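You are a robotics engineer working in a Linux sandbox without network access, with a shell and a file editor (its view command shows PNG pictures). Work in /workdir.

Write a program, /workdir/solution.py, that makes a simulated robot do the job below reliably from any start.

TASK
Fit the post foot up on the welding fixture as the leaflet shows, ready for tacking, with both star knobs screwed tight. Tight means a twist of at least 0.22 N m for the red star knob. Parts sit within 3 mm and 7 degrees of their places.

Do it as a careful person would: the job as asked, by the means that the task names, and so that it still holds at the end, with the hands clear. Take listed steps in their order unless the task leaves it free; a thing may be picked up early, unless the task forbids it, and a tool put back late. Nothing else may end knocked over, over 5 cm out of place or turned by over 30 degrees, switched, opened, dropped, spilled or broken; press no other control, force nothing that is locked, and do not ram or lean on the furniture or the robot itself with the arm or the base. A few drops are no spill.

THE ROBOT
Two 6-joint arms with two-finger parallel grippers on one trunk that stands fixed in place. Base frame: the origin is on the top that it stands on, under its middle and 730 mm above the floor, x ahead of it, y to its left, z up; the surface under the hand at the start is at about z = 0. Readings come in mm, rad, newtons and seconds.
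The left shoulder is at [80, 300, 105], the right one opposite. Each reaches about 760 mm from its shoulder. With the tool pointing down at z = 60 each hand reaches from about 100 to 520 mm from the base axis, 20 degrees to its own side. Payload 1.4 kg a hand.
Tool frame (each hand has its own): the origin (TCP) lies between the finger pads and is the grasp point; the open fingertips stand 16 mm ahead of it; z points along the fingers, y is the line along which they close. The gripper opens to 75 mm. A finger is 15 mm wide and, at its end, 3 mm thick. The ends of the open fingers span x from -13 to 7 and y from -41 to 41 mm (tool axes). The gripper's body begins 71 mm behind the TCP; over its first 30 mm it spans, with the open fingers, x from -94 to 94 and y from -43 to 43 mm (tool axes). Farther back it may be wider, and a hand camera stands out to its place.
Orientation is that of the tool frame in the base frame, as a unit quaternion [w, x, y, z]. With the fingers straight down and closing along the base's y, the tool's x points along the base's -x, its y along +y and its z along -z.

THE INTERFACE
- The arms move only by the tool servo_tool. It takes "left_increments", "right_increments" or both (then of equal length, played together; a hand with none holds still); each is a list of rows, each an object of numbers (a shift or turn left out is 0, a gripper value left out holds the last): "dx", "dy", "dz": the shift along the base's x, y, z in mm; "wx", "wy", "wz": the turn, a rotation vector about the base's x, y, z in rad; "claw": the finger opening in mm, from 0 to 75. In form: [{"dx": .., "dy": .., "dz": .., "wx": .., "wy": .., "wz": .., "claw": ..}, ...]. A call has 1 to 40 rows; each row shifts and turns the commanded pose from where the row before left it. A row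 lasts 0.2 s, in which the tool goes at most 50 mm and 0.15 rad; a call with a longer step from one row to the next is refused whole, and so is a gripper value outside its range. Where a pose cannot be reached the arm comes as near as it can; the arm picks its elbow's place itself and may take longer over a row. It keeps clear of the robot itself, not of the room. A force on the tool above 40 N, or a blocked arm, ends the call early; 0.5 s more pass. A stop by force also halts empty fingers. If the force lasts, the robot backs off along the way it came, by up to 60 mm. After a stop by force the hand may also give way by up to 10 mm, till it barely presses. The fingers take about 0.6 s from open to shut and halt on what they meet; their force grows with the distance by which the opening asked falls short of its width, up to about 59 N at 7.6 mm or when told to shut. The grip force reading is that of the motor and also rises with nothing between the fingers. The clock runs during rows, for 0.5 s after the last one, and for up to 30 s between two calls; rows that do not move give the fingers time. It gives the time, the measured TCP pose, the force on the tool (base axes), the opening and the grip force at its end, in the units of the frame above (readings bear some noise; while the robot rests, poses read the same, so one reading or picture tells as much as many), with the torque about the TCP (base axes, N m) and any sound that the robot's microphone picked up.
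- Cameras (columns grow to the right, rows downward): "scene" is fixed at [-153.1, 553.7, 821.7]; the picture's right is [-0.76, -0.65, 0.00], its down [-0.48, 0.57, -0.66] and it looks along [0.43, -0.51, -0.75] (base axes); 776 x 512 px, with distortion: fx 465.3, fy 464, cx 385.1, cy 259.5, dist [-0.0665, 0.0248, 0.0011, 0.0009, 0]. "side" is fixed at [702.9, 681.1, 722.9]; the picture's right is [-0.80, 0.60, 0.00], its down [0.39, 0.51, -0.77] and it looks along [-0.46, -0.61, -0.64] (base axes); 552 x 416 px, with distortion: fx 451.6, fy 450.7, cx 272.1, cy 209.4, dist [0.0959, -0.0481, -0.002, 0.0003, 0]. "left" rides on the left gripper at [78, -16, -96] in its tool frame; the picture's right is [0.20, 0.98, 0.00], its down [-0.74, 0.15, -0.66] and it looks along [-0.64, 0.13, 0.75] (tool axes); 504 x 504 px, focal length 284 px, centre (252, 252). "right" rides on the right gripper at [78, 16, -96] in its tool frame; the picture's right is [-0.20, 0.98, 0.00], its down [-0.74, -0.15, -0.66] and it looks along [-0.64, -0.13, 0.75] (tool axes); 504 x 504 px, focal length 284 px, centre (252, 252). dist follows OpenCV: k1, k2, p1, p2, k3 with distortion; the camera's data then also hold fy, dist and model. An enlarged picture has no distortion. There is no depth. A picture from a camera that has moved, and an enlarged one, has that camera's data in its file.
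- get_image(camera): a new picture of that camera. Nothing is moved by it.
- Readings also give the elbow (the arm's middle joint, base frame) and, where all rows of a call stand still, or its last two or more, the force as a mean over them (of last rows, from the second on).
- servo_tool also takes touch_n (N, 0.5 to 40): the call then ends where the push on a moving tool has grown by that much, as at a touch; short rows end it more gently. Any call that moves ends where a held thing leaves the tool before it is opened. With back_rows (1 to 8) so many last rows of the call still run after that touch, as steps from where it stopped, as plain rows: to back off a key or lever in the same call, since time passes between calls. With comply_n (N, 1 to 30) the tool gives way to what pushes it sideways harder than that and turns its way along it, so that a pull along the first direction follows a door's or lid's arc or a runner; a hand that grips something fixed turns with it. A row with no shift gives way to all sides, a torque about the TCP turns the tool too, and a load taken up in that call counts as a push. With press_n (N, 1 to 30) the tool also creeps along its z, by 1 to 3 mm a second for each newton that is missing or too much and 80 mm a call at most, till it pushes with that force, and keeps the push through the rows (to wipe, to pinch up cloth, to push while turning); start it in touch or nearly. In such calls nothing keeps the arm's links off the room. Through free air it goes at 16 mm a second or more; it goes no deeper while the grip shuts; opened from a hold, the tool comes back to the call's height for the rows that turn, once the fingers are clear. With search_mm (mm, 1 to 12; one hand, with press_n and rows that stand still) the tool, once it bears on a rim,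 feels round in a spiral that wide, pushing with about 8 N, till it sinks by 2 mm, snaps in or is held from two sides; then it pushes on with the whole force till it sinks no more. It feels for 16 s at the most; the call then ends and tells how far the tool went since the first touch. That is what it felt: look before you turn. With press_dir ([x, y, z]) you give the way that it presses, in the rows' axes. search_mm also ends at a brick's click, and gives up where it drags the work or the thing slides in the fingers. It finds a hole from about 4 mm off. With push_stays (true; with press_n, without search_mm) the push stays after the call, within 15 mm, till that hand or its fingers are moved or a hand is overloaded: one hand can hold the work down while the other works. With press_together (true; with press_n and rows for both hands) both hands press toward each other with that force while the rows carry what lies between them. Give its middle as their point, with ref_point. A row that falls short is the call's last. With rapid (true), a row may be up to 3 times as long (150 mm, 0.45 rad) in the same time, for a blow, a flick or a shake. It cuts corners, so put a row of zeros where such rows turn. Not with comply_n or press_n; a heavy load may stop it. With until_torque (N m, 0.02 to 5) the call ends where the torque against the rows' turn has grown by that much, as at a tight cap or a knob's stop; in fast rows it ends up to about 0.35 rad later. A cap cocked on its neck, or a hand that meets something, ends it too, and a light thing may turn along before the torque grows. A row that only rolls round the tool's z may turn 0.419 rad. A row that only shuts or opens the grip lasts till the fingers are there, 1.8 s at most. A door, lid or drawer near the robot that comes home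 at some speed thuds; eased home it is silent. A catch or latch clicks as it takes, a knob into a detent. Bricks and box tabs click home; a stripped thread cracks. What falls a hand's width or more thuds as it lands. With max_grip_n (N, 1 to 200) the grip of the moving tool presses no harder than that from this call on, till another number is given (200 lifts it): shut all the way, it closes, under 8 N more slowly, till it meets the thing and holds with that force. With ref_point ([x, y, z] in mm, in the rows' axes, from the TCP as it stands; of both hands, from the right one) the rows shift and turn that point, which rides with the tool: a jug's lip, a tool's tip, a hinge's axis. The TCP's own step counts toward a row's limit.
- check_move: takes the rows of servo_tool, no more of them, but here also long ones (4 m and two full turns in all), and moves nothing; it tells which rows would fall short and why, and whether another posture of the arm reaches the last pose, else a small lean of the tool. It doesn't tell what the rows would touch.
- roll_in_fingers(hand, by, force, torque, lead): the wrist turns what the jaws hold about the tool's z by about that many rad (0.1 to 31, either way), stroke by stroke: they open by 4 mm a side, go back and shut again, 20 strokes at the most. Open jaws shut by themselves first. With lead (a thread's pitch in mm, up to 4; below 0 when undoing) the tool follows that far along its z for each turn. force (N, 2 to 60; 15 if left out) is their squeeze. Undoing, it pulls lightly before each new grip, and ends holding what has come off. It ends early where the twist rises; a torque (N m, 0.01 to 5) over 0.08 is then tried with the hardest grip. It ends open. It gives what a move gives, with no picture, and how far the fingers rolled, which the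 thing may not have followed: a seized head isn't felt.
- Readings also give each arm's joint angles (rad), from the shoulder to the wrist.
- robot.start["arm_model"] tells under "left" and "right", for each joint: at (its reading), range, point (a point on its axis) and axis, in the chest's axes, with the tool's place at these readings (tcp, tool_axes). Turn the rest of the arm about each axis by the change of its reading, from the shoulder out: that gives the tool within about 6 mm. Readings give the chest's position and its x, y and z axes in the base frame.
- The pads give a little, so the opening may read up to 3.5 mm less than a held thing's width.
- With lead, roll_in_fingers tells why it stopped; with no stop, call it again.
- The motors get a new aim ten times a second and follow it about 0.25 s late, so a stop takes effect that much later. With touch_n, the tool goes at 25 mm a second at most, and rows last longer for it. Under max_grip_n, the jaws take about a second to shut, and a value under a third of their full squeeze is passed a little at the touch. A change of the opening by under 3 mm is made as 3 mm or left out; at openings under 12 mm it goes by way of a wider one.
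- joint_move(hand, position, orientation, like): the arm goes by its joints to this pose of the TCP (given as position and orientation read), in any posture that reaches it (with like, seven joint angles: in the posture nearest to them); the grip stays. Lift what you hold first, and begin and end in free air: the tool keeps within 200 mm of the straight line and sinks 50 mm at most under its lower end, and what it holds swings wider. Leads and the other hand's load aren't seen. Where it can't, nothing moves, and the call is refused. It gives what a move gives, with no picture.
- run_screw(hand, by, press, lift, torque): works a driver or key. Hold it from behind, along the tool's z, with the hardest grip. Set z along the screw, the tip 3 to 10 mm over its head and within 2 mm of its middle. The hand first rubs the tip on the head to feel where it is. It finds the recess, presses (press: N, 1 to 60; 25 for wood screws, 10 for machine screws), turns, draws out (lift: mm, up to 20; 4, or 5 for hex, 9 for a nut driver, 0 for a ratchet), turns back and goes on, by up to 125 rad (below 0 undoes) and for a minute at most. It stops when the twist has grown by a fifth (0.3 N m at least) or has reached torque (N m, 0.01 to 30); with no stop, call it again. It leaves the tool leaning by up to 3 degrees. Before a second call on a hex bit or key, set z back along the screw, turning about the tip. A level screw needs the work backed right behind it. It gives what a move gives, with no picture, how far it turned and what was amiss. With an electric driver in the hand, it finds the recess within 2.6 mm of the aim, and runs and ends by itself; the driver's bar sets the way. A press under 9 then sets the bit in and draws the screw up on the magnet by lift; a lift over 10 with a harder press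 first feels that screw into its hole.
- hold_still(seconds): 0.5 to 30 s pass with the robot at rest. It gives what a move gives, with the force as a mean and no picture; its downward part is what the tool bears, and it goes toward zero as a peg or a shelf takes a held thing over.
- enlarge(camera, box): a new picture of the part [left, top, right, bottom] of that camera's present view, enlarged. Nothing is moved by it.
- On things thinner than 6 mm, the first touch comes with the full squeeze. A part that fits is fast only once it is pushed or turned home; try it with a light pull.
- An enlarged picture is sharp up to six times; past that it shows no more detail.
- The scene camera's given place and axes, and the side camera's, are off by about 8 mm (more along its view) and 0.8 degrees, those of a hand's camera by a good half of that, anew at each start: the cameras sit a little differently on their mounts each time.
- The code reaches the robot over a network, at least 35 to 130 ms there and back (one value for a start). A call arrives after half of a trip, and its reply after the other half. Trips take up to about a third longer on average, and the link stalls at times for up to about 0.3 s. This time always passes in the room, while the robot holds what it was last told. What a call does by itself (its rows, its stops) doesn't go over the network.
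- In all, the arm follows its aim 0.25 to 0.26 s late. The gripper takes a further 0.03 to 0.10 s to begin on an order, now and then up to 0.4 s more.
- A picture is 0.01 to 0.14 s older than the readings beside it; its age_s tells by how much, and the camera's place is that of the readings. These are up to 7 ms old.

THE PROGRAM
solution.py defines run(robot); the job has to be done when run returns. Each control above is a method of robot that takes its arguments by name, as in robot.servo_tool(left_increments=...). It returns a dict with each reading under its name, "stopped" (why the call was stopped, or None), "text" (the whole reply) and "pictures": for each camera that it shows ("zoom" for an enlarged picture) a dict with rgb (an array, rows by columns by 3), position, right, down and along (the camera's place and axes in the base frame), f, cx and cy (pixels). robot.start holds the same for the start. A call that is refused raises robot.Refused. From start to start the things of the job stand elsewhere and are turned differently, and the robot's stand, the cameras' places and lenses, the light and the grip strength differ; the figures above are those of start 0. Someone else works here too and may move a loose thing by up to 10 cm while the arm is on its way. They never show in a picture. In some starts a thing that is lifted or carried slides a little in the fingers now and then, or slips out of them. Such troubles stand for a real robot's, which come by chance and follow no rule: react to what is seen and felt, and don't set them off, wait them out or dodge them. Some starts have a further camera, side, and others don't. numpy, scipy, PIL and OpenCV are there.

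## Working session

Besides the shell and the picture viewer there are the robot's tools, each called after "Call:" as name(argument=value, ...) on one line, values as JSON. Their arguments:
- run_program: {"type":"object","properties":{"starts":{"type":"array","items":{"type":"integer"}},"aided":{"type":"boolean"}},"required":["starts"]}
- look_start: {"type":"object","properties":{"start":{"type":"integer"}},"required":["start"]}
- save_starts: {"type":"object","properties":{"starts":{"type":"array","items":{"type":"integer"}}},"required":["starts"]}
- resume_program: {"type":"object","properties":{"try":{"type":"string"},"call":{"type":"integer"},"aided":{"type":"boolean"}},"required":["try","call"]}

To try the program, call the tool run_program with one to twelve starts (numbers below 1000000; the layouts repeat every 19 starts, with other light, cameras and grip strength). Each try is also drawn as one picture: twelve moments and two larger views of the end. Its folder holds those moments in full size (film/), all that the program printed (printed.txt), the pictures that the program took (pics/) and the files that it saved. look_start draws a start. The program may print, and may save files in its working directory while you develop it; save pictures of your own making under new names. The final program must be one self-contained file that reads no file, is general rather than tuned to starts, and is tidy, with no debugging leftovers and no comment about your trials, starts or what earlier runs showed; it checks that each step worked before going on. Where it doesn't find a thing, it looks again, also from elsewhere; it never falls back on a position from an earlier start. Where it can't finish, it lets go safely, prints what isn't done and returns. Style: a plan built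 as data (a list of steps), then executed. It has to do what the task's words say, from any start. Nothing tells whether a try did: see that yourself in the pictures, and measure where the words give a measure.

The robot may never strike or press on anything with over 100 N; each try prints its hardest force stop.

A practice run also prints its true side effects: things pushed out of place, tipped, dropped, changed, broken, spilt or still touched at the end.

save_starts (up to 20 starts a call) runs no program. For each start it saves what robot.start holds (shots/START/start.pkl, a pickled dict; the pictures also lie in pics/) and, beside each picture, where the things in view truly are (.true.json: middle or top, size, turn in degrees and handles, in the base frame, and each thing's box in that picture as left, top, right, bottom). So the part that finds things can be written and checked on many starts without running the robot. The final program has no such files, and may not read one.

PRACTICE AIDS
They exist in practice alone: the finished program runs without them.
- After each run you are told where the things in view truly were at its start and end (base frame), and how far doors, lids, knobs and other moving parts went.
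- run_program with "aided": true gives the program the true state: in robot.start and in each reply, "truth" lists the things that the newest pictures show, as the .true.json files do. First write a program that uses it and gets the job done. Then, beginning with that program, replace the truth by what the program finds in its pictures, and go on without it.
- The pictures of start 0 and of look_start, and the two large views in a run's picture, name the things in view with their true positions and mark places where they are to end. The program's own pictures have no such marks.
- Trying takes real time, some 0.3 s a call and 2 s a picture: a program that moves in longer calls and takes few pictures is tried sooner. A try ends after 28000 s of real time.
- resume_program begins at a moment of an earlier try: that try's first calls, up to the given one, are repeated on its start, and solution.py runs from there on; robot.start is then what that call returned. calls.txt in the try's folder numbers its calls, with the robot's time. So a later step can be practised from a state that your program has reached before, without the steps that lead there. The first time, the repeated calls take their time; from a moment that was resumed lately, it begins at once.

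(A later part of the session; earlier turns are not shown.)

```bash
cd /workdir && cat src/a_math.py src/b_kin.py src/c_shape.py src/d_parts.py
```

```text
"""Fits the post foot up on the welding fixture with two arms, guided by the cameras."""
import collections
import contextlib
import functools
import itertools
import math

import cv2
import numpy as np
from scipy.spatial import ConvexHull

cv2.setNumThreads(1)

# ---------------------------------------------------------------- poses (mm, rad; 4 x 4 matrices)

EX, EY, EZ = np.eye(3)
DEG = math.pi / 180
SPIN = np.array([np.cross(np.eye(3), axis) for axis in np.eye(3)])


def unit(v):
    v = np.asarray(v, float)
    return v / np.maximum(np.linalg.norm(v, axis=-1, keepdims=True), 1e-12)


def norm(v):
    return float(np.linalg.norm(v))


def rot(vector):
    return cv2.Rodrigues(np.asarray(vector, float).reshape(3, 1))[0]


def rotvec(R):
    axis = np.array([R[2, 1] - R[1, 2], R[0, 2] - R[2, 0], R[1, 0] - R[0, 1]]) / 2
    sine, cosine = norm(axis), (np.trace(R) - 1) / 2
    if sine < 1e-6:
        return axis if cosine > 0 else cv2.Rodrigues(np.ascontiguousarray(R))[0].ravel()
    return axis / sine * math.atan2(sine, cosine)


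def pose(p=(0, 0, 0), R=None):
    T = np.eye(4)
    T[:3, 3] = p
    if R is not None:
        T[:3, :3] = R
    return T


def shift(x=0., y=0., z=0.):
    return pose((x, y, z))


def turn(axis, degrees):
    return pose(R=rot(np.asarray(axis, float) * degrees * DEG))


def inv(T):
    return pose(-T[:3, :3].T @ T[:3, 3], T[:3, :3].T)


def apply(T, points):
    """The points carried by one pose, or by each of a stack of poses."""
    return np.asarray(points) @ np.swapaxes(T[..., :3, :3], -1, -2) + (T[:3, 3] if T.ndim == 2 else T[..., None, :3, 3])


def nudge(T, d):
    """T shifted by d[:3] and turned by d[3:] about its own origin, in the outer frame's axes."""
    return pose(T[:3, 3] + d[:3], rot(d[3:]) @ T[:3, :3])


def gap(A, B):
    """The nudge that takes pose A to pose B."""
    return np.r_[B[:3, 3] - A[:3, 3], rotvec(B[:3, :3] @ A[:3, :3].T)]


def align(a, b):
    """The least rotation that takes direction a to direction b."""
    axis = np.cross(a, b)
    if norm(axis) < 1e-9 and np.dot(a, b) < 0:
        return rot(unit(np.cross(a, EX if abs(a[0]) < .9 else EY)) * math.pi)
    return rot(unit(axis) * math.atan2(norm(axis), np.dot(a, b)))


def plumb(T):
    """T with its z set straight up or straight down, whichever is nearer."""
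    return pose(T[:3, 3], align(T[:3, 2], EZ * np.sign(T[2, 2])) @ T[:3, :3])


def orthonormal(M):
    u, _, vt = np.linalg.svd(M)
    return u @ vt


def from_quaternion(q):
    v = np.asarray(q[1:], float)
    return rot(unit(v) * 2 * math.atan2(norm(v), q[0]))


def cross(a, b):
    a, b = np.asarray(a), np.asarray(b)
    return np.stack([a[..., 1] * b[..., 2] - a[..., 2] * b[..., 1], a[..., 2] * b[..., 0] - a[..., 0] * b[..., 2],
                     a[..., 0] * b[..., 1] - a[..., 1] * b[..., 0]], -1)


def dot(a, b):
    return np.einsum("...i,...i->...", a, b)


def wrap(angle):
    return (angle + math.pi) % (2 * math.pi) - math.pi


def yaws(count):
    return np.array([turn(EZ, 360 * i / count) for i in range(count)])


SAME = np.eye(4)
DOWN = turn(EY, 180)


# ---------------------------------------------------------------- arm kinematics

SIDE = {"left": 1, "right": -1}
LINKS = np.array([[0, 0, 0], [20.4, 0, 105], [0, 0, 264], [-60, 0, 244.6], [0, 0, 74], [0, 0, 0], [44, 0, 166.2]])
AXES = np.array([EZ, EY, EY, EY, EX, EZ])
SPINS = [np.cross(np.eye(3), axis) for axis in AXES]
LOW = np.array([-2.55, -1.536, .42, -1.536, -1.536, -2.059])
HIGH = np.array([2.55, 2.059, 3.054, 1.536, 1.536, 2.059])


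def shoulder(hand):
    return np.array([60., 300. * SIDE[hand], 0.])


def chain(hand, q):
    """Tool pose, and a point on each joint's axis with that axis; for one set of angles or a stack of them."""
    p, R = shoulder(hand) + np.zeros(q.shape[:-1] + (3,)), np.eye(3)
    sines, cosines = np.sin(q)[..., None, None], np.cos(q)[..., None, None]
    points, axes = [], []
    for j, K in enumerate(SPINS):
        p = p + R @ LINKS[j]
        R = R @ (np.eye(3) + sines[..., j, :, :] * K + (1 - cosines[..., j, :, :]) * (K @ K))
        points.append(p)
        axes.append(R @ AXES[j])
    T = np.zeros(q.shape[:-1] + (4, 4))
    T[..., :3, :3], T[..., :3, 3], T[..., 3, 3] = R, p + R @ LINKS[6], 1
    return T, np.stack(points, -2), np.stack(axes, -2)


def forward(hand, q):
    return chain(hand, q)[0]


def joints(hand, T):
    """Joint angles for one tool pose or a stack of them; not a number where it is too far away."""
    R = T[..., :3, :3]
    w = T[..., :3, 3] - R @ LINKS[6] - shoulder(hand)
    yaw = np.arctan2(w[..., 1], w[..., 0])
    c, s = np.cos(yaw)[..., None], np.sin(yaw)[..., None]
    out, across = c * R[..., 0, :] + s * R[..., 1, :], c * R[..., 1, :] - s * R[..., 0, :]
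    pitch = (np.arctan2(out[..., 2], R[..., 2, 2]) + 1) % (2 * math.pi) - 1
    r = np.hypot(w[..., 0], w[..., 1]) - LINKS[1, 0] - LINKS[4, 2] * np.sin(pitch)
    z = w[..., 2] - LINKS[1, 2] - LINKS[4, 2] * np.cos(pitch)
    upper, fore = LINKS[2, 2], norm(LINKS[3])
    with np.errstate(invalid="ignore"):
        bend = np.arccos((r * r + z * z - upper ** 2 - fore ** 2) / (2 * upper * fore))
    lift = np.arctan2(r, z) - np.arctan2(fore * np.sin(bend), upper + fore * np.cos(bend))
    elbow = bend - math.atan2(LINKS[3, 0], LINKS[3, 2])
    return np.stack([yaw, lift, elbow, pitch - lift - elbow, -np.arcsin(np.clip(across[..., 2], -1, 1)),
                     np.arctan2(across[..., 0], across[..., 1])], -1)


def slack(q):
    """How far the joints are from their nearest stop; below zero out of reach."""
    return np.nan_to_num(np.minimum(q - LOW, HIGH - q), nan=-1.).min(-1)


# ---------------------------------------------------------------- solid models

def rectangle(width, depth, x=0., y=0.):
    return np.array([[-1, -1], [1, -1], [1, 1], [-1, 1]]) * [width / 2, depth / 2] + [x, y]


def circle(radius, x=0., y=0., sides=24):
    a = (np.arange(sides) + .5) * 2 * math.pi / sides
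    return np.c_[x + radius * np.cos(a), y + radius * np.sin(a)]


def mirrored(half):
    """An anticlockwise outline from its right half, listed from the bottom up."""
    half = np.array(half, float)
    return np.r_[half, half[::-1] * [-1, 1]]


class Shape:
    """A rigid thing: points along its edges to match with pictures, convex pieces for hiding and collision."""

    def __init__(self, spacing=1.5):
        self.spacing, self.lines, self.cones, self.pieces = spacing, [], [], []

    def line(self, a, b, face_a, face_b):
        count = max(1, int(norm(b - a) / self.spacing + .37))
        points = a + np.outer((np.arange(count) + .5) / count, b - a)
        self.lines.append(np.c_[points, np.tile(np.r_[(b - a) / count, face_a, face_b], (count, 1))])

    def rim(self, outline, z, up, frame=SAME, hole=False):
        points, R = apply(frame, np.c_[outline, np.full(len(outline), z)]), frame[:3, :3]
        for a, b in zip(points, np.roll(points, -1, 0)):
            self.line(a, b, R[:, 2] * up, unit(cross(b - a, R[:, 2])) * (-1 if hole else 1))

    def piece(self, outline, z0, z1, frame=SAME):
        self.pieces.append(apply(frame, [(x, y, z) for x, y in outline for z in (z0, z1)]))

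    def prism(self, outline, z0, z1, holes=(), pieces=None, frame=SAME):
        for z, up in ((z0, -1), (z1, 1)):
            self.rim(outline, z, up, frame)
            for hole in holes:
                self.rim(hole, z, up, frame, hole=True)
        sides = unit(np.roll(outline, -1, 0) - outline)
        outward = np.c_[sides[:, 1], -sides[:, 0], np.zeros(len(sides))] @ frame[:3, :3].T
        for i, (x, y) in enumerate(outline):
            if sides[i - 1, 0] * sides[i, 1] - sides[i - 1, 1] * sides[i, 0] > .45:
                self.line(*apply(frame, [(x, y, z0), (x, y, z1)]), outward[i - 1], outward[i])
        for part in [outline] if pieces is None else pieces:
            self.piece(part, z0, z1, frame)
        return self

    def lathe(self, profile, x=0., y=0.):
        """A convex turned piece; its profile is (radius, z) from the bottom up."""
        profile = np.array(profile, float)
        steps = np.diff(np.r_[[[0, profile[0, 1]]], profile, [[0, profile[-1, 1]]]], axis=0)
        faces = unit(np.c_[steps[:, 1], -steps[:, 0]])
        for (r, z), below, above in zip(profile, faces, faces[1:]):
            count = max(8, int(2 * math.pi * r / self.spacing + .37))
            out = np.c_[circle(1, sides=count), np.zeros(count)]
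            self.lines.append(np.c_[out * r + [x, y, z], cross(EZ, out) * 2 * math.pi * r / count,
                                    out * below[0] + EZ * below[1], out * above[0] + EZ * above[1]])
        self.cones += [(x, y, *a, *b) for a, b in zip(profile, profile[1:])]
        self.pieces.append(np.array([(u, v, z) for r, z in profile for u, v in circle(r, x, y, 12)]))
        return self

    def loft(self, sections):
        """A piece through a row of cross sections, each a loop of corners; the first is its free end."""
        sections = np.array(sections, float)
        for i, (a, b) in enumerate(zip(sections, sections[1:])):
            faces = unit(cross(np.roll(b, -1, 0) - a, b - np.roll(a, -1, 0)))
            faces *= np.sign(dot(faces, a + np.roll(a, -1, 0) - 2 * a.mean(0)))[:, None]
            for k in range(len(a)):
                self.line(a[k], b[k], faces[k - 1], faces[k])
                if i == 0:
                    self.line(a[k - 1], a[k], faces[k - 1], EZ * np.sign(a[0, 2] - b[0, 2]))
            self.pieces.append(np.r_[a, b])
        return self

    def finish(self):
        self.samples = np.concatenate(self.lines) if self.lines else np.zeros((0, 12))
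        hulls = [np.unique(ConvexHull(p).equations.round(4), axis=0) for p in self.pieces]
        self.planes = np.concatenate(hulls)
        self.starts = np.cumsum([0] + [len(h) for h in hulls[:-1]])
        self.corners = np.concatenate(self.pieces)
        self.low, self.high = self.corners.min(0), self.corners.max(0)
        self.middle = (self.low + self.high) / 2
        self.radius = np.linalg.norm(self.corners - self.middle, axis=1).max()
        return self

    def edges(self, eye):
        """Edge points facing the eye: place, step along the edge, outward direction, and whether on the outline."""
        P, step, a, b = np.split(self.samples, 4, axis=1)
        sight = unit(eye - P)
        fa, fb = dot(a, sight), dot(b, sight)
        seen = np.maximum(fa, fb) > .03
        rows = [np.c_[P, step, unit(a + b), np.minimum(fa, fb) < .03][seen]]
        for x, y, r0, z0, r1, z1 in self.cones:
            toward, slope = eye[:2] - [x, y], (r1 - r0) / (z1 - z0)
            cosine = (r0 + slope * (eye[2] - z0)) / max(norm(toward), 1e-6)
            if abs(cosine) < 1:
                count = max(1, int((z1 - z0) / self.spacing + .37))
                for angle in math.atan2(toward[1], toward[0]) + math.acos(cosine) * np.array([1, -1]):
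                    out = np.array([math.cos(angle), math.sin(angle), 0])
                    along = (out * (r1 - r0) + EZ * (z1 - z0)) / count
                    points = out * r0 + [x, y, z0] + np.outer(np.arange(count) + .5, along)
                    rows.append(np.c_[points, np.tile(np.r_[along, unit(out - EZ * slope), 1], (count, 1))])
        return np.concatenate(rows)

    def distance(self, points):
        """About how far the points are outside; below zero inside."""
        heights = points @ self.planes[:, :3].T + self.planes[:, 3]
        return np.maximum.reduceat(heights, self.starts, axis=-1).min(-1)

    def hides(self, points, eye, margin=0.):
        """Which points the eye cannot see for this shape, grown by the margin."""
        ray = points - eye
        t = np.clip(ray @ (self.middle - eye) / dot(ray, ray), 0, 1)
        near = np.linalg.norm(eye + ray * t[:, None] - self.middle, axis=1) < self.radius + 2 * margin + 1
        hidden = np.zeros(len(points), bool)
        if near.any():
            start = (points[near] @ self.planes[:, :3].T + self.planes[:, 3] - margin).astype(np.float32)
            end = (self.planes[:, :3] @ eye + self.planes[:, 3] - margin).astype(np.float32)
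            t = start / (start - end + 1e-9)
            enter = np.where(start > 0, np.where(end > 0, 2, t), 0)
            leave = np.where((end > 0) & (start <= 0), t, 1)
            hidden[near] = (np.maximum.reduceat(enter, self.starts, axis=1)
                            < np.minimum.reduceat(leave, self.starts, axis=1)).any(1)
        return hidden


class Rod:
    """A link of an arm, as a round-ended rod between two points."""

    def __init__(self, a, b, girth):
        self.a, self.b, self.girth = a, b, girth
        self.middle, self.radius = (a + b) / 2, np.linalg.norm(b - a, axis=-1) / 2 + girth

    def distance(self, points):
        a, along = self.a[..., None, :], (self.b - self.a)[..., None, :]
        t = np.clip(dot(points - a, along) / dot(along, along), 0, 1)
        return np.linalg.norm(points - a - t[..., None] * along, axis=-1) - self.girth

    def hides(self, points, eye, margin=0.):
        ray, centres = points - eye, np.linspace(self.a, self.b, 8) - eye
        squared, along = dot(ray, ray)[:, None], ray @ centres.T
        t = np.clip(along / squared, 0, 1)
        return (t * t * squared - 2 * t * along + dot(centres, centres) < (self.girth + margin) ** 2).any(1)


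# ---------------------------------------------------------------- the parts, the furniture and the hand

UPRIGHT = pose(R=np.array([EY, EZ, EX]).T)
PEG = [(2.6, -13), (4.2, -11.4), (4.2, 0)]
DECK = 24.
GREEN, YELLOW, BLUE, RED = (-.75, -.52), (.3, -1.9), (-.5, .65), (1.15, -.15)  # logs of red and blue over green


def box(x0, x1, y0, y1):
    return np.array([(x0, y0), (x1, y0), (x1, y1), (x0, y1)], float)


def tab(y):
    return [(y - 7, 0), (y - 7, -5.5), (y - 5.5, -7), (y + 5.5, -7), (y + 7, -5.5), (y + 7, 0)]


def plate(outline, pieces, pairs=()):
    """A 5 mm plate standing in the y-z plane; each of the pairs is a piece that it has on both sides."""
    pieces = list(pieces) + [np.array(piece) * [side, 1] for piece in pairs for side in (1, -1)]
    return Shape().prism(np.array(outline, float), -2.5, 2.5, pieces=pieces, frame=UPRIGHT)


def gusset_shape():
    body = [(-14, 0), (14, 0), (14, 32), (4.3, 32), (-14, 7)]
    return plate(body[:1] + tab(0) + body[1:], [body, tab(0)])


def cheek_shape():
    horn = [(30, 48.3), (28.3, 50), (21.7, 50), (20, 48.3), (20, 25)]
    middle = [(14, 25), (14, 48.3), (12.3, 50)]
    return plate(mirrored(tab(16) + [(30, 0)] + horn + middle), [box(-30, 30, 0, 25), mirrored(middle)],
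                 [tab(16), horn + [(30, 25)]])


def web_shape():
    middle, top = [(10.3, 0), (12, 1.7), (12, 25)], [(7, 50), (7, 57.5), (5.5, 59)]
    leg = [(18, 25), (18, 1.7), (19.7, 0), (23.3, 0), (25, 1.7)]
    return plate(mirrored(middle + leg + [(25, 50)] + top), [box(-25, 25, 25, 50), mirrored(middle), mirrored(top)],
                 [leg + [(25, 25)]])


def sole_shape():
    holes = [hole for s in (1, -1) for hole in (circle(5.6, 0, 60 * s), rectangle(6, 15, 0, 35 * s),
                                                rectangle(6, 15, 15, 16 * s), rectangle(6, 15, -15, 16 * s))]
    return Shape().prism(rectangle(50, 160), 0, 8, holes)


def crown_shape():
    return Shape().prism(rectangle(50, 70), 0, 6, [circle(11.3)] + [rectangle(15.3, 6.2, 0, y) for y in (17, -17)])


def knob_shape():
    ring = circle(1, sides=60)
    star = ring * (16.3 + 1.75 * np.cos((np.arange(60) + .5) * math.pi / 5))[:, None]
    shape = Shape().lathe([(10, 0), (10, 9.3)])
    for outline, z, up in ((star, 9.3, -1), (star, 20.3, 1), (star - 1.64 * ring, 22.2, 1)):
        shape.rim(outline, z, up)
    for z, up in ((0, -1), (22.2, 1)):
        shape.rim(circle(4.3), z, up, hole=True)
    for first in (0, 10, 20):
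        shape.piece(star[np.array([-3, -1, 0, 2, 27, 29, 30, 32]) + first], 9.3, 20.3)
    shape.piece(circle(14.7, sides=12), 9.3, 21.6)
    return shape


def pipe_shape():
    shape = Shape().lathe([(9.2, 0), (10.6, 1.4), (10.6, 83.6), (9.2, 85)])
    shape.rim(circle(7.8), 85, 1, hole=True)
    shape.rim(circle(7.8), 0, -1, hole=True)
    return shape


def fixture_shape():
    shape = Shape(2.).prism(rectangle(156, 336), -16.3, 0)
    for i, j in itertools.product(range(-2, 3), range(-5, 6)):
        if (i, abs(j)) == (0, 3):
            shape.lathe([(4, 0), (4, 41.3), (3, 42.5)], 0, 30 * j)
        else:
            shape.rim(circle(4.8, 30 * i, 30 * j, 14), 0, 1, hole=True)
        if (abs(i), abs(j)) in ((0, 2), (0, 4), (1, 1)):
            shape.rim(circle(8.74, 30 * i, 30 * j), 0, 1, hole=True)
    return shape.finish()


def furniture_shape():
    """The wooden holders that are screwed to the table round the fixture, in the fixture's frame."""
    holders = [(-60, 40, 230, 440, 20), (98, 112, 190, 350, 13), (-55, 45, -445, -225, 18)]
    lath, shape = (100, 130, -435, -175, 14), Shape(2.)
    for *sides, height in holders:
        shape.prism(box(*sides), -DECK, height - DECK)
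    shape.piece(box(*lath[:4]), -DECK, lath[4] - DECK)
    for x, y in itertools.product((-36, 16), (265, 320)):
        shape.rim(circle(5.2, x, y, 14), 20 - DECK, 1, hole=True)
    for x0, x1, y0, y1, _ in holders + [lath, (0, 0, -168, 168, 0)]:
        for y in (y0 - 11, y1 + 11):
            shape.prism(rectangle(23.5, 22, (x0 + x1) / 2, y), -DECK, 3 - DECK)
            shape.piece(circle(4.5, (x0 + x1) / 2, y, 6), -DECK, 6 - DECK)
    return shape.finish()


def walls_shape():
    """The room's walls along the far side and the right end of the table, in the fixture's frame."""
    shape = Shape()
    shape.piece(box(-400, 900, -1100, -625), -DECK, 900)
    shape.piece(box(460, 900, -1100, 1100), -DECK, 900)
    return shape.finish()


def mast_shape():
    shape = Shape().lathe([(51, 0), (51, 40)])
    for x0, x1, half, height in ((-34, 34, 34, 58), (-30, 30, 30, 118), (-55, 18, 22, 200), (-140, -15, 22, 450)):
        shape.piece(box(x0, x1, -half, half), 0, height)
    return shape.finish()


class Kind:
    """A sort of part: its shape and colour, into how many like turns it divides about its z, which of its
    directions can point up when it lies free, its grips as (closing axis, width, points between the pads),
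    and whether it is the same upside down."""

    def __init__(self, name, shape, colour, turns, ups, grips, flips=False):
        self.name, self.shape, self.colour, self.grips = name, shape.finish(), colour, grips
        self.round, self.symmetries = turns == 24, yaws(turns)
        self.skin = np.r_[shape.corners, shape.edges(np.array([900., 0, 0]))[::4, :3], shape.samples[::6, :3]]
        cloud = np.random.default_rng(0).uniform(shape.low, shape.high, (400, 3))
        self.core = cloud[shape.distance(cloud) < -1.5][:60]
        self.mass = 7.8e-6 * np.prod(shape.high - shape.low) * np.mean(shape.distance(cloud) < 0)
        self.ups = unit(ups)
        self.rests = [self.resting(up) for up in self.ups]
        self.tumbles = [self.resting((turn(EZ, round_) @ turn(EY, tilt))[:3, 2]) for tilt in range(0, 91 if flips else 181, 18)
                        for round_ in np.arange(0, 360 / turns, 22.5 / max(math.sin(tilt * DEG), .06))]

    def resting(self, up):
        """The pose in which this direction points up and the part touches the table."""
        T = pose(R=align(up, EZ))
        return shift(z=-apply(T, self.shape.corners)[:, 2].min()) @ T


BAR = Kind("rest bar", Shape().prism(rectangle(78, 16), 0, 14).lathe(PEG, 30).lathe(PEG, -30), None, 2, [EZ, EY, -EZ],
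           [(EY, 16, [(x, 0, 7.5) for x in (-18, 0, 18)]), (EZ, 14, [(x, 0, 7) for x in (-12, 0, 12)]),
            (EY, 8.4, [(x, 0, -7) for x in (-30, 30)])])
POST = Kind("heel post", Shape().lathe(PEG).lathe([(10, 0), (10, 22)]).lathe([(3.1, 22), (3.1, 26.3), (1.4, 28)]),
            GREEN, 24, [EZ, EX, (-.57, 0, -.82)], [(EY, 20, [(0, 0, z) for z in (4, 11, 17)])])
PIN = Kind("locating pin", Shape().lathe(PEG).lathe([(10, 0), (10, 14)]).lathe([(5.1, 14), (5.1, 26), (2.5, 34)]),
           YELLOW, 24, [EZ, EX, (-.94, 0, -.35)], [(EY, 20, [(0, 0, z) for z in (3, 8)]), (EY, 10.2, [(0, 0, 22)])])
SOLE = Kind("sole plate", sole_shape(), None, 2, [EZ], [(EX, 50, [(0, y, 4) for y in (-8, 0, 8)])], True)
STRAP = Kind("clamp strap", Shape().prism(box(-11, 11, -21, 39), 0, 11.8, [circle(4.7), circle(3.9, 0, 30)]), BLUE, 1,
             [EZ, EX], [(EX, 22, [(0, y, 6) for y in (-8, 8, 22)]), (EZ, 12, [(0, y, 6) for y in (-12, 15)])], True)
KNOB = Kind("star knob", knob_shape(), RED, 6, [EZ, -EZ, EY, (0, -.8, .6)],
            [(EY, 31, [(0, 0, 15)]), (EX, 36, [(0, 0, 15)])])
GUSSET = Kind("gusset plate", gusset_shape(), None, 1, [EX, -EX],
              [(EX, 5, [(0, 8, 22), (0, 5, 14), (0, -3, 10)]), (EY, 28, [(0, 0, 5)])])
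CHEEK = Kind("cheek plate", cheek_shape(), None, 2, [EX],
             [(EX, 5, [(0, 0, 38), (0, 0, 28), (0, 20, 14), (0, -20, 14)]), (EY, 60, [(0, 0, 12), (0, 0, 24)])])
WEB = Kind("web plate", web_shape(), None, 2, [EX],
           [(EX, 5, [(0, 0, 52), (0, 0, 46), (0, -14, 41), (0, 14, 41)]), (EY, 50, [(0, 0, 12), (0, 0, 26)])])
CROWN = Kind("crown plate", crown_shape(), None, 2, [EZ], [(EX, 50, [(0, y, 3) for y in (-10, 0, 10)])], True)
PIPE = Kind("socket pipe", pipe_shape(), None, 24, [EZ, EX], [(EY, 21.2, [(0, 0, z) for z in (22, 42, 66, 74)])], True)
FIXTURE, FURNITURE = fixture_shape(), furniture_shape()

FINGER = [(14, 6, -6.4, -.1, 2.8), (-13.5, 6, -29.7, .75, 7.5), (-40, 6.2, -53.7, 2.55, 18.5), (-57, 10, -69, 2.5, 22)]
MOUNTS = {hand: pose((78.4, -16.2 * s, -96.2), orthonormal(np.array(
    [[.203 * s, .979, 0], [-.7383, .1528 * s, -.657], [-.6432, .1335 * s, .754]]).T)) for hand, s in SIDE.items()}


@functools.lru_cache(None)
def fingers_shape(opening, spacing=2., sections=4):
    """Both fingers, from their sections (z, front x, back x, inner face, outer face)."""
    shape = Shape(spacing)
    for side in (1, -1):
        shape.loft([[(x, side * (opening / 2 + y), z) for x, y in ((front, inner), (front, outer), (back, outer), (back, inner))]
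                    for z, front, back, inner, outer in FINGER[:sections]])
    return shape.finish()


@functools.lru_cache(None)
def body_shape(opening):
    """The hand behind its fingers."""
    shape, half = Shape(16.), opening / 2
    for x0, x1, y0, y1, z0, z1 in ((-98, 12, half, half + 22, -71, -57), (-98, 12, -half - 22, -half, -71, -57),
                                   (-94, 4, -46, 46, -90, -66), (-96, -14, -32, 32, -195, -90)):
        shape.prism(box(x0, x1, y0, y1), z0, z1)
    return shape.finish()


def leaflet_shape(width=420., length=297., lean=27.):
    """The leaflet's stand, with its origin in the middle of the board's foot."""
    board = turn(EY, lean - 90)
    strips = [box(s, s + length / 24, -width / 2, width / 2) for s in np.arange(24) * length / 24]
    shape = Shape(5.).prism(box(0, length, -width / 2, width / 2), -2, 0, pieces=strips, frame=board)
    shape.piece(box(length * math.sin(lean * DEG), 185, -width / 2, width / 2), 0, 150)
    return shape.finish()


LEAFLET = leaflet_shape()
```

```bash
cd /workdir && cat src/e_vision.py src/f_world.py
```

```text
# ---------------------------------------------------------------- pictures and model fitting

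def sample(image, uv):
    """The image's values at pixel places of any shape."""
    flat = uv.reshape(-1, 2).astype(np.float32)
    count = len(flat)
    grid = np.zeros((count // 1024 + 1, 1024, 2), np.float32)
    grid.reshape(-1, 2)[:count] = flat
    values = cv2.remap(image, grid, None, cv2.INTER_LINEAR, borderMode=cv2.BORDER_CONSTANT, borderValue=0)
    return values.reshape(-1, *image.shape[2:])[:count].reshape(uv.shape[:-1] + image.shape[2:])


class View:
    """One picture with its lens, the camera's pose T, and the things in the way as (shape, pose, margin)."""

    def __init__(self, picture):
        self.rgb, self.f = np.ascontiguousarray(picture["rgb"], np.uint8), float(picture["f"])
        self.centre = np.array([picture["cx"], picture["cy"]], float) - .5
        if "dist" in picture:
            lens = np.array([[self.f, 0, self.centre[0]], [0, picture.get("fy", self.f), self.centre[1]], [0, 0, 1]])
            even = np.array([[self.f, 0, self.centre[0]], [0, self.f, self.centre[1]], [0, 0, 1]])
            self.rgb = cv2.undistort(self.rgb, lens, np.array(picture["dist"], float), None, even)
        axes = np.array([picture["right"], picture["down"], picture["along"]], float).T
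        self.told = pose(picture["position"], orthonormal(axes))
        self.T, self.size, self.blockers, self.bare = self.told, np.array(self.rgb.shape[1::-1]), [], None

    @property
    def eye(self):
        return self.T[:3, 3]

    def pixels(self, points):
        local = self.T[:3, :3].T @ (points.reshape(-1, 3) - self.eye).T
        uv = local[:2] * (self.f / np.maximum(local[2], 1e-3)) + self.centre[:, None]
        return uv.T.reshape(points.shape[:-1] + (2,))

    def rays(self, uv):
        flat = (np.asarray(uv, float) - self.centre) / self.f
        return unit(np.concatenate([flat, np.ones_like(flat[..., :1])], -1) @ self.T[:3, :3].T)

    def on_level(self, uv, z):
        rays = self.rays(uv)
        return self.eye + rays * (z - self.eye[2]) / np.minimum(rays[..., 2:], -1e-3)

    def scale(self, point):
        """Pixels to the millimetre at this point."""
        return self.f / max((point - self.eye) @ self.T[:3, 2], 1.)

    def covers(self, points, border=3):
        uv = self.pixels(points)
        return ((uv > border) & (uv < self.size - 1 - border)).all(-1)

    def sees(self, points, blockers=None):
        seen = self.covers(points)
        blockers = self.blockers if blockers is None else blockers
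        if seen.any() and blockers:
            ray = points[seen].mean(0) - self.eye
            size = np.linalg.norm(points[seen] - self.eye - ray, axis=1).max()
            middles = np.array([T[:3, :3] @ shape.middle + T[:3, 3] for shape, T, _ in blockers]) - self.eye
            t = np.clip(middles @ ray / (ray @ ray), 0, 1)
            clear = np.linalg.norm(middles - t[:, None] * ray, axis=1) - 1.3 * size * t - 3
            for (shape, T, margin), clearance in zip(blockers, clear):
                if clearance < shape.radius + margin and seen.any():
                    back = inv(T)
                    seen[seen] = ~shape.hides(apply(back, points[seen]), apply(back, self.eye), margin)
        return seen

    @functools.lru_cache(8)
    def slopes(self):
        """Gradients of brightness and two colour differences, in units of the least that counts as an edge."""
        tone = cv2.LUT(self.rgb, (255 * ((np.arange(256) + 6) / 261) ** .7).astype(np.float32))
        mix = np.array([[.33, .34, .33], [.45, -.45, 0], [.25, .25, -.5]], np.float32)
        tone = cv2.GaussianBlur(cv2.transform(tone, mix), (0, 0), .9)
        gx, gy = cv2.Sobel(tone, -1, 1, 0, scale=.125), cv2.Sobel(tone, -1, 0, 1, scale=.125)
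        floor = max(.9, 3.2 * float(np.percentile(np.linalg.norm(gx[::3, ::3], axis=2), 40)))
        return gx / floor, gy / floor

    @functools.lru_cache(8)
    def coloured(self, colour):
        """Which pixels have this colour."""
        logs = np.log(cv2.blur(self.rgb, (3, 3)).astype(np.float32) + 4)
        tint = logs[..., ::2] - logs[..., 1:2]
        tint -= np.median(tint[::5, ::5], axis=(0, 1)).clip(-.2, .2)
        along = tint @ unit(colour).astype(np.float32)
        return (along > .42 * norm(colour)) & (along > .92 * np.linalg.norm(tint, axis=2))

    def hidden(self, blockers):
        """Which pixels look at the table through one of the blockers."""
        grid = np.dstack(np.meshgrid(*(np.linspace(4, size - 5, 100) for size in self.size))).reshape(-1, 2)
        coarse = ~self.sees(self.on_level(grid, 0.), blockers).reshape(100, 100)
        return cv2.dilate(cv2.resize(coarse.astype(np.uint8), tuple(self.size.tolist())), np.ones((5, 5))) > 0

    @functools.lru_cache(14)
    def grain(self, sigma):
        """Each pixel's edge direction as a doubled angle, about 1 long on a clear edge, smeared over sigma pixels."""
        gx, gy = self.slopes()
        xx, yy, xy = dot(gx, gx), dot(gy, gy), dot(gx, gy)
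        energy = xx + yy
        around = cv2.GaussianBlur(energy, (0, 0), 2)
        field = np.dstack([xx - yy, 2 * xy]) / (.5 * energy + .7 * around + 1.2)[..., None]
        return cv2.GaussianBlur(field, (0, 0), sigma) * math.hypot(1, sigma / 1.6)

    def peaks(self, uv, normals, reach):
        """Edges across each normal within reach pixels: their offsets, and weights from 0 to 1."""
        steps = np.arange(-math.ceil(reach) - 1, math.ceil(reach) + 1.5)
        places = uv[:, None] + normals[:, None] * steps[:, None]
        gx, gy = (sample(g, places) for g in self.slopes())
        nx, ny = normals[:, 0, None, None], normals[:, 1, None, None]
        across, along = np.linalg.norm(gx * nx + gy * ny, axis=2), np.linalg.norm(gx * ny - gy * nx, axis=2)
        before, here, after = across[:, :-2], across[:, 1:-1], across[:, 2:]
        strength = np.maximum(here - 1.3 * along[:, 1:-1], 0) * (here >= before) * (here > after)
        offsets = steps[1:-1] + np.clip(.5 * (before - after) / np.minimum(before - 2 * here + after, -1e-6), -.5, .5)
        return offsets, strength ** 2 / (strength ** 2 + 1.) * (strength > .35)


class Outline:
    """The edges of a group of shapes that one view shows, in the frame of the pose T that carries the group."""

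    def __init__(self, view, group, T, most=700):
        self.view, rows = view, []
        for shape, place in group:
            whole = T @ place
            edges = shape.edges(apply(inv(whole), view.eye))
            edges = edges[view.covers(apply(whole, edges[:, :3]))]
            R = place[:3, :3].T
            rows.append(np.c_[apply(place, edges[:, :3]), edges[:, 3:6] @ R, edges[:, 6:9] @ R, edges[:, 9]])
        rows = np.concatenate(rows)
        stride = len(rows) // (2 * most) + 1
        rows = rows[::stride]
        own = [(shape, T @ place, 0.) for shape, place in group]
        rows = rows[view.sees(apply(T, rows[:, :3] + .35 * rows[:, 6:9]), own + view.blockers)]
        self.points, self.steps, self.outward, self.outer = rows[:, :3], rows[:, 3:6], rows[:, 6:9], rows[:, 9] > 0
        self.stride = stride

    def project(self, T):
        """Pixel places, normals and lengths of the edge points."""
        uv = self.view.pixels(apply(T, self.points))
        along = (self.view.pixels(apply(T, self.points + .1 * self.steps)) - uv) * 10
        length = np.linalg.norm(along, axis=1) + 1e-9
        return uv, np.c_[along[:, 1], -along[:, 0]] / length[:, None], np.minimum(length * self.stride, 15)

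    def jacobian(self, T, normals):
        """How far each point moves along its normal for a nudge of T."""
        view, points = self.view, apply(T, self.points)
        local = (points - view.eye) @ view.T[:3, :3]
        push = np.c_[normals, -dot(normals, local[:, :2]) / local[:, 2]] * view.f / local[:, 2:] @ view.T[:3, :3].T
        return np.c_[push, cross(points - T[:3, 3], push)]

    def scores(self, T, nudges, blur):
        """How well the edges lie on the picture's for each of many nudges of T."""
        if not len(self.points):
            return np.zeros(len(nudges))
        uv, normals, length = self.project(T)
        pick = slice(None, None, len(uv) // 160 + 1)
        arms = self.points[pick] @ T[:3, :3].T
        spins = (nudges[:, 3:] @ SPIN.reshape(3, 9)).reshape(-1, 3, 3)
        moved = arms @ (np.eye(3) - spins + spins @ spins / 2) + (T[:3, 3] + nudges[:, None, :3])
        field = sample(self.view.grain(2 ** (round(2 * math.log2(max(blur, .7))) / 2)), self.view.pixels(moved))
        nx, ny = normals[pick].T
        agreement = np.clip(field[..., 0] * (nx * nx - ny * ny) + field[..., 1] * 2 * nx * ny, -.3, 1)
        weight = length[pick] * np.where(self.outer[pick], 1, .7)
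        return agreement @ weight / weight.sum()


class Fit:
    """A fitted pose T, the share of its edges found, their length in pixels, and the information on the pose."""

    def __init__(self, T, share=0., length=0., information=np.zeros((6, 6))):
        self.T, self.share, self.length, self.information, self.merit = T, share, length, information, share


def spread(shift_mm, turn_degrees, R=np.eye(3)):
    """The covariance of a nudge, from its deviations along and about the axes R."""
    deviations = np.r_[np.ones(3) * shift_mm, np.ones(3) * turn_degrees * DEG]
    axes = np.kron(np.eye(2), R)
    return axes @ np.diag(deviations ** 2) @ axes.T


def refine(views, group, T, expected, covariance, reaches=(5, 3)):
    """Pull the pose T of a group of shapes onto the views' edges, held toward the expected pose."""
    prior, fit = np.linalg.inv(covariance), Fit(T)
    for round_, reach in enumerate(reaches):
        last = round_ == len(reaches) - 1
        found = []
        for view in views:
            outline = Outline(view, group, T)
            if len(outline.points):
                uv, normals, length = outline.project(T)
                found.append((outline.jacobian(T, normals), length, *view.peaks(uv, normals, reach),
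                              np.where(outline.outer, 1, .6)))
        if not found:
            return Fit(T)
        J, length, offsets, weights, worth = (np.concatenate(x) for x in zip(*found))
        d, pull = np.zeros(6), gap(T, expected)
        for width in np.geomspace(reach / 2, .7 if last else reach / 4, 6):
            miss = offsets - (J @ d)[:, None]
            likely = weights * np.exp(-.5 * (miss / width) ** 2)
            weight = likely.sum(1) / (likely.sum(1) + .25) * length / 30 / max(.45, width / 2) ** 2
            mean = (likely * miss).sum(1) / (likely.sum(1) + 1e-9)
            information = J.T @ (J * weight[:, None])
            d = d + np.linalg.solve(information + prior, J.T @ (weight * mean) + prior @ (pull - d))
        T = nudge(T, d)
        hit = (weights * np.exp(-.5 * ((offsets - (J @ d)[:, None]) / 1.2) ** 2)).max(1)
        fit = Fit(T, float(hit @ (length * worth) / (length @ worth)), float(hit @ length), information)
    return fit


def surprise(T, expected, covariance):
    """The squared number of deviations by which T is off the expected pose."""
    d = gap(expected, T)
    return float(d @ np.linalg.solve(covariance, d))


NOISE = np.clip(np.random.default_rng(1).normal(size=(1500, 6)), -2.5, 2.5)


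def locate(views, group, expected, covariance, tries=3):
    """Search round the expected pose as far as the covariance allows, then refine; the best fit."""
    outlines = [o for o in (Outline(view, group, expected) for view in views) if len(o.points) > 5]
    if not outlines:
        return Fit(expected)
    root = np.linalg.cholesky(covariance)
    motion = np.concatenate([o.jacobian(expected, o.project(expected)[1]) for o in outlines]) @ root
    _, sizes, modes = np.linalg.svd(motion / math.sqrt(len(motion)), full_matrices=False)
    seeds = [np.zeros(6)]
    if sizes[0] > 1.2:
        blur = max(1., np.prod(np.maximum(sizes[:3], 1)) ** (1 / 3) / 3.2)
        cloud = NOISE * 1.15 * np.where(sizes > .6 * blur, 1, 0)
        score = sum(o.scores(expected, cloud @ modes @ root.T, blur) for o in outlines) / len(outlines)
        score = score - .004 * dot(cloud, cloud)
        seeds = []
        for _ in range(tries):
            best = cloud[np.argmax(score)]
            score = np.where(np.linalg.norm((cloud - best) * sizes, axis=1) < 1.6 * blur, -9, score)
            width = blur
            while width > 1.5:
                near = best + NOISE[:300] * np.minimum(width / np.maximum(sizes, 1e-6), .7) * .8
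                width /= 2
                rating = sum(o.scores(expected, near @ modes @ root.T, width) for o in outlines) / len(outlines)
                best = near[np.argmax(rating - .004 * dot(near, near))]
            seeds.append(best @ modes @ root.T)
    fits = [refine(views, group, nudge(expected, seed), expected, covariance) for seed in seeds]
    return max(fits, key=lambda fit: fit.share - .004 * surprise(fit.T, expected, covariance))


# ---------------------------------------------------------------- what is known of the table

class Trouble(Exception):
    """Something did not go as meant; the step has to be looked at and tried anew."""


class Blocked(Trouble):
    """An arm cannot get to a posture."""

    def __init__(self, arm, q, why):
        super().__init__(f"the {arm.hand} arm {why}")
        self.arm, self.q = arm, q


class Thing:
    """A part or a piece of furniture at the pose T."""

    def __init__(self, shape, T, kind=None, name=None):
        self.shape, self.T, self.kind, self.name = shape, T, kind, name or kind.name
        self.holder, self.step, self.depth = None, None, 0.

    @property
    def middle(self):
        return apply(self.T, self.shape.middle)


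class Relief:
    """A height map of things, grown by each of the margins, to test many points at once."""

    CORNER, CELL, SIZE, MARGINS = np.array([-150., -825.]), 1.5, (620, 1130), (1.5, 4.5, 9.)

    def __init__(self, things):
        heights = np.full(self.SIZE, -99, np.float32)
        slabs = [apply(thing.T, piece) for thing in things for piece in thing.shape.pieces]
        for slab in sorted(slabs, key=lambda corners: corners[:, 2].max()):
            outline = cv2.convexHull(((slab[:, :2] - self.CORNER) / self.CELL * 16).astype(np.int32)[:, ::-1].copy())
            cv2.fillConvexPoly(heights, outline, float(slab[:, 2].max()), shift=4)
        self.bare, self.maps = np.maximum(heights, 0), []
        for margin in self.MARGINS:
            disc = cv2.getStructuringElement(cv2.MORPH_ELLIPSE, (2 * round(margin / self.CELL) + 1,) * 2)
            self.maps.append(cv2.dilate(self.bare, disc) + margin * .6)
        self.wide, plus = [self.maps[-1]], cv2.getStructuringElement(cv2.MORPH_CROSS, (3, 3))
        for square, diamond in ((25, 7), (11, 4)):
            self.wide.append(cv2.dilate(cv2.dilate(self.wide[-1], np.ones((square, square))), plus, iterations=diamond))

    def cells(self, points):
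        cells = np.clip((points[..., :2] - self.CORNER) / self.CELL + .5, 0, np.array(self.SIZE) - 1).astype(np.int32)
        return cells[..., 0] * self.SIZE[1] + cells[..., 1]

    def room(self, points):
        """For each point, how many of the margins it keeps."""
        index = self.cells(points)
        return sum((points[..., 2] > heights.ravel()[index]).astype(np.int8) for heights in self.maps)

    def height(self, points, width=0):
        """The greatest height within 9, 37 or 51 mm of each point, for the widths 0, 1 and 2."""
        return self.wide[width].ravel()[self.cells(points)]

    def ground(self, points):
        return self.bare.ravel()[self.cells(points)]


class World:
    def __init__(self):
        self.things, self.cell, self.kept = [], [], (None, None)
        self.unseen = 85.
        self.add(mast_shape(), SAME, name="mast")
        for hand in SIDE:
            self.add(Shape().prism(rectangle(76, 204), 0, 8).finish(), pose(shoulder(hand)), name="arm's foot")

    def add(self, shape, T, kind=None, name=None):
        self.things.append(Thing(shape, T, kind, name))
        return self.things[-1]

    @property
    def fixture(self):
        return self.cell[0].T

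    def set_fixture(self, T):
        """The furniture and the walls keep their places round the fixture."""
        self.cell = self.cell or [self.add(shape, T, name=name) for shape, name in (
            (FIXTURE, "fixture"), (FURNITURE, "furniture"), (walls_shape(), "walls"))]
        for thing in self.cell:
            thing.T = T

    def standing(self, without=None):
        return [thing for thing in self.things if thing.holder is None and thing is not without]

    def relief(self, without=None):
        things = self.standing(without)
        key = b"".join(thing.T.tobytes() for thing in things)
        if self.kept[0] != key:
            self.kept = key, Relief(things)
        return self.kept[1]

    def blockers(self, without=(), margin=0.):
        return [(thing.shape, thing.T, margin) for thing in self.things if thing not in without]

    def unveil(self, views, *things):
        """Let everything but these things stand in the way of the views."""
        for view in views:
            view.blockers = view.hands + self.blockers(things)
        return views
```

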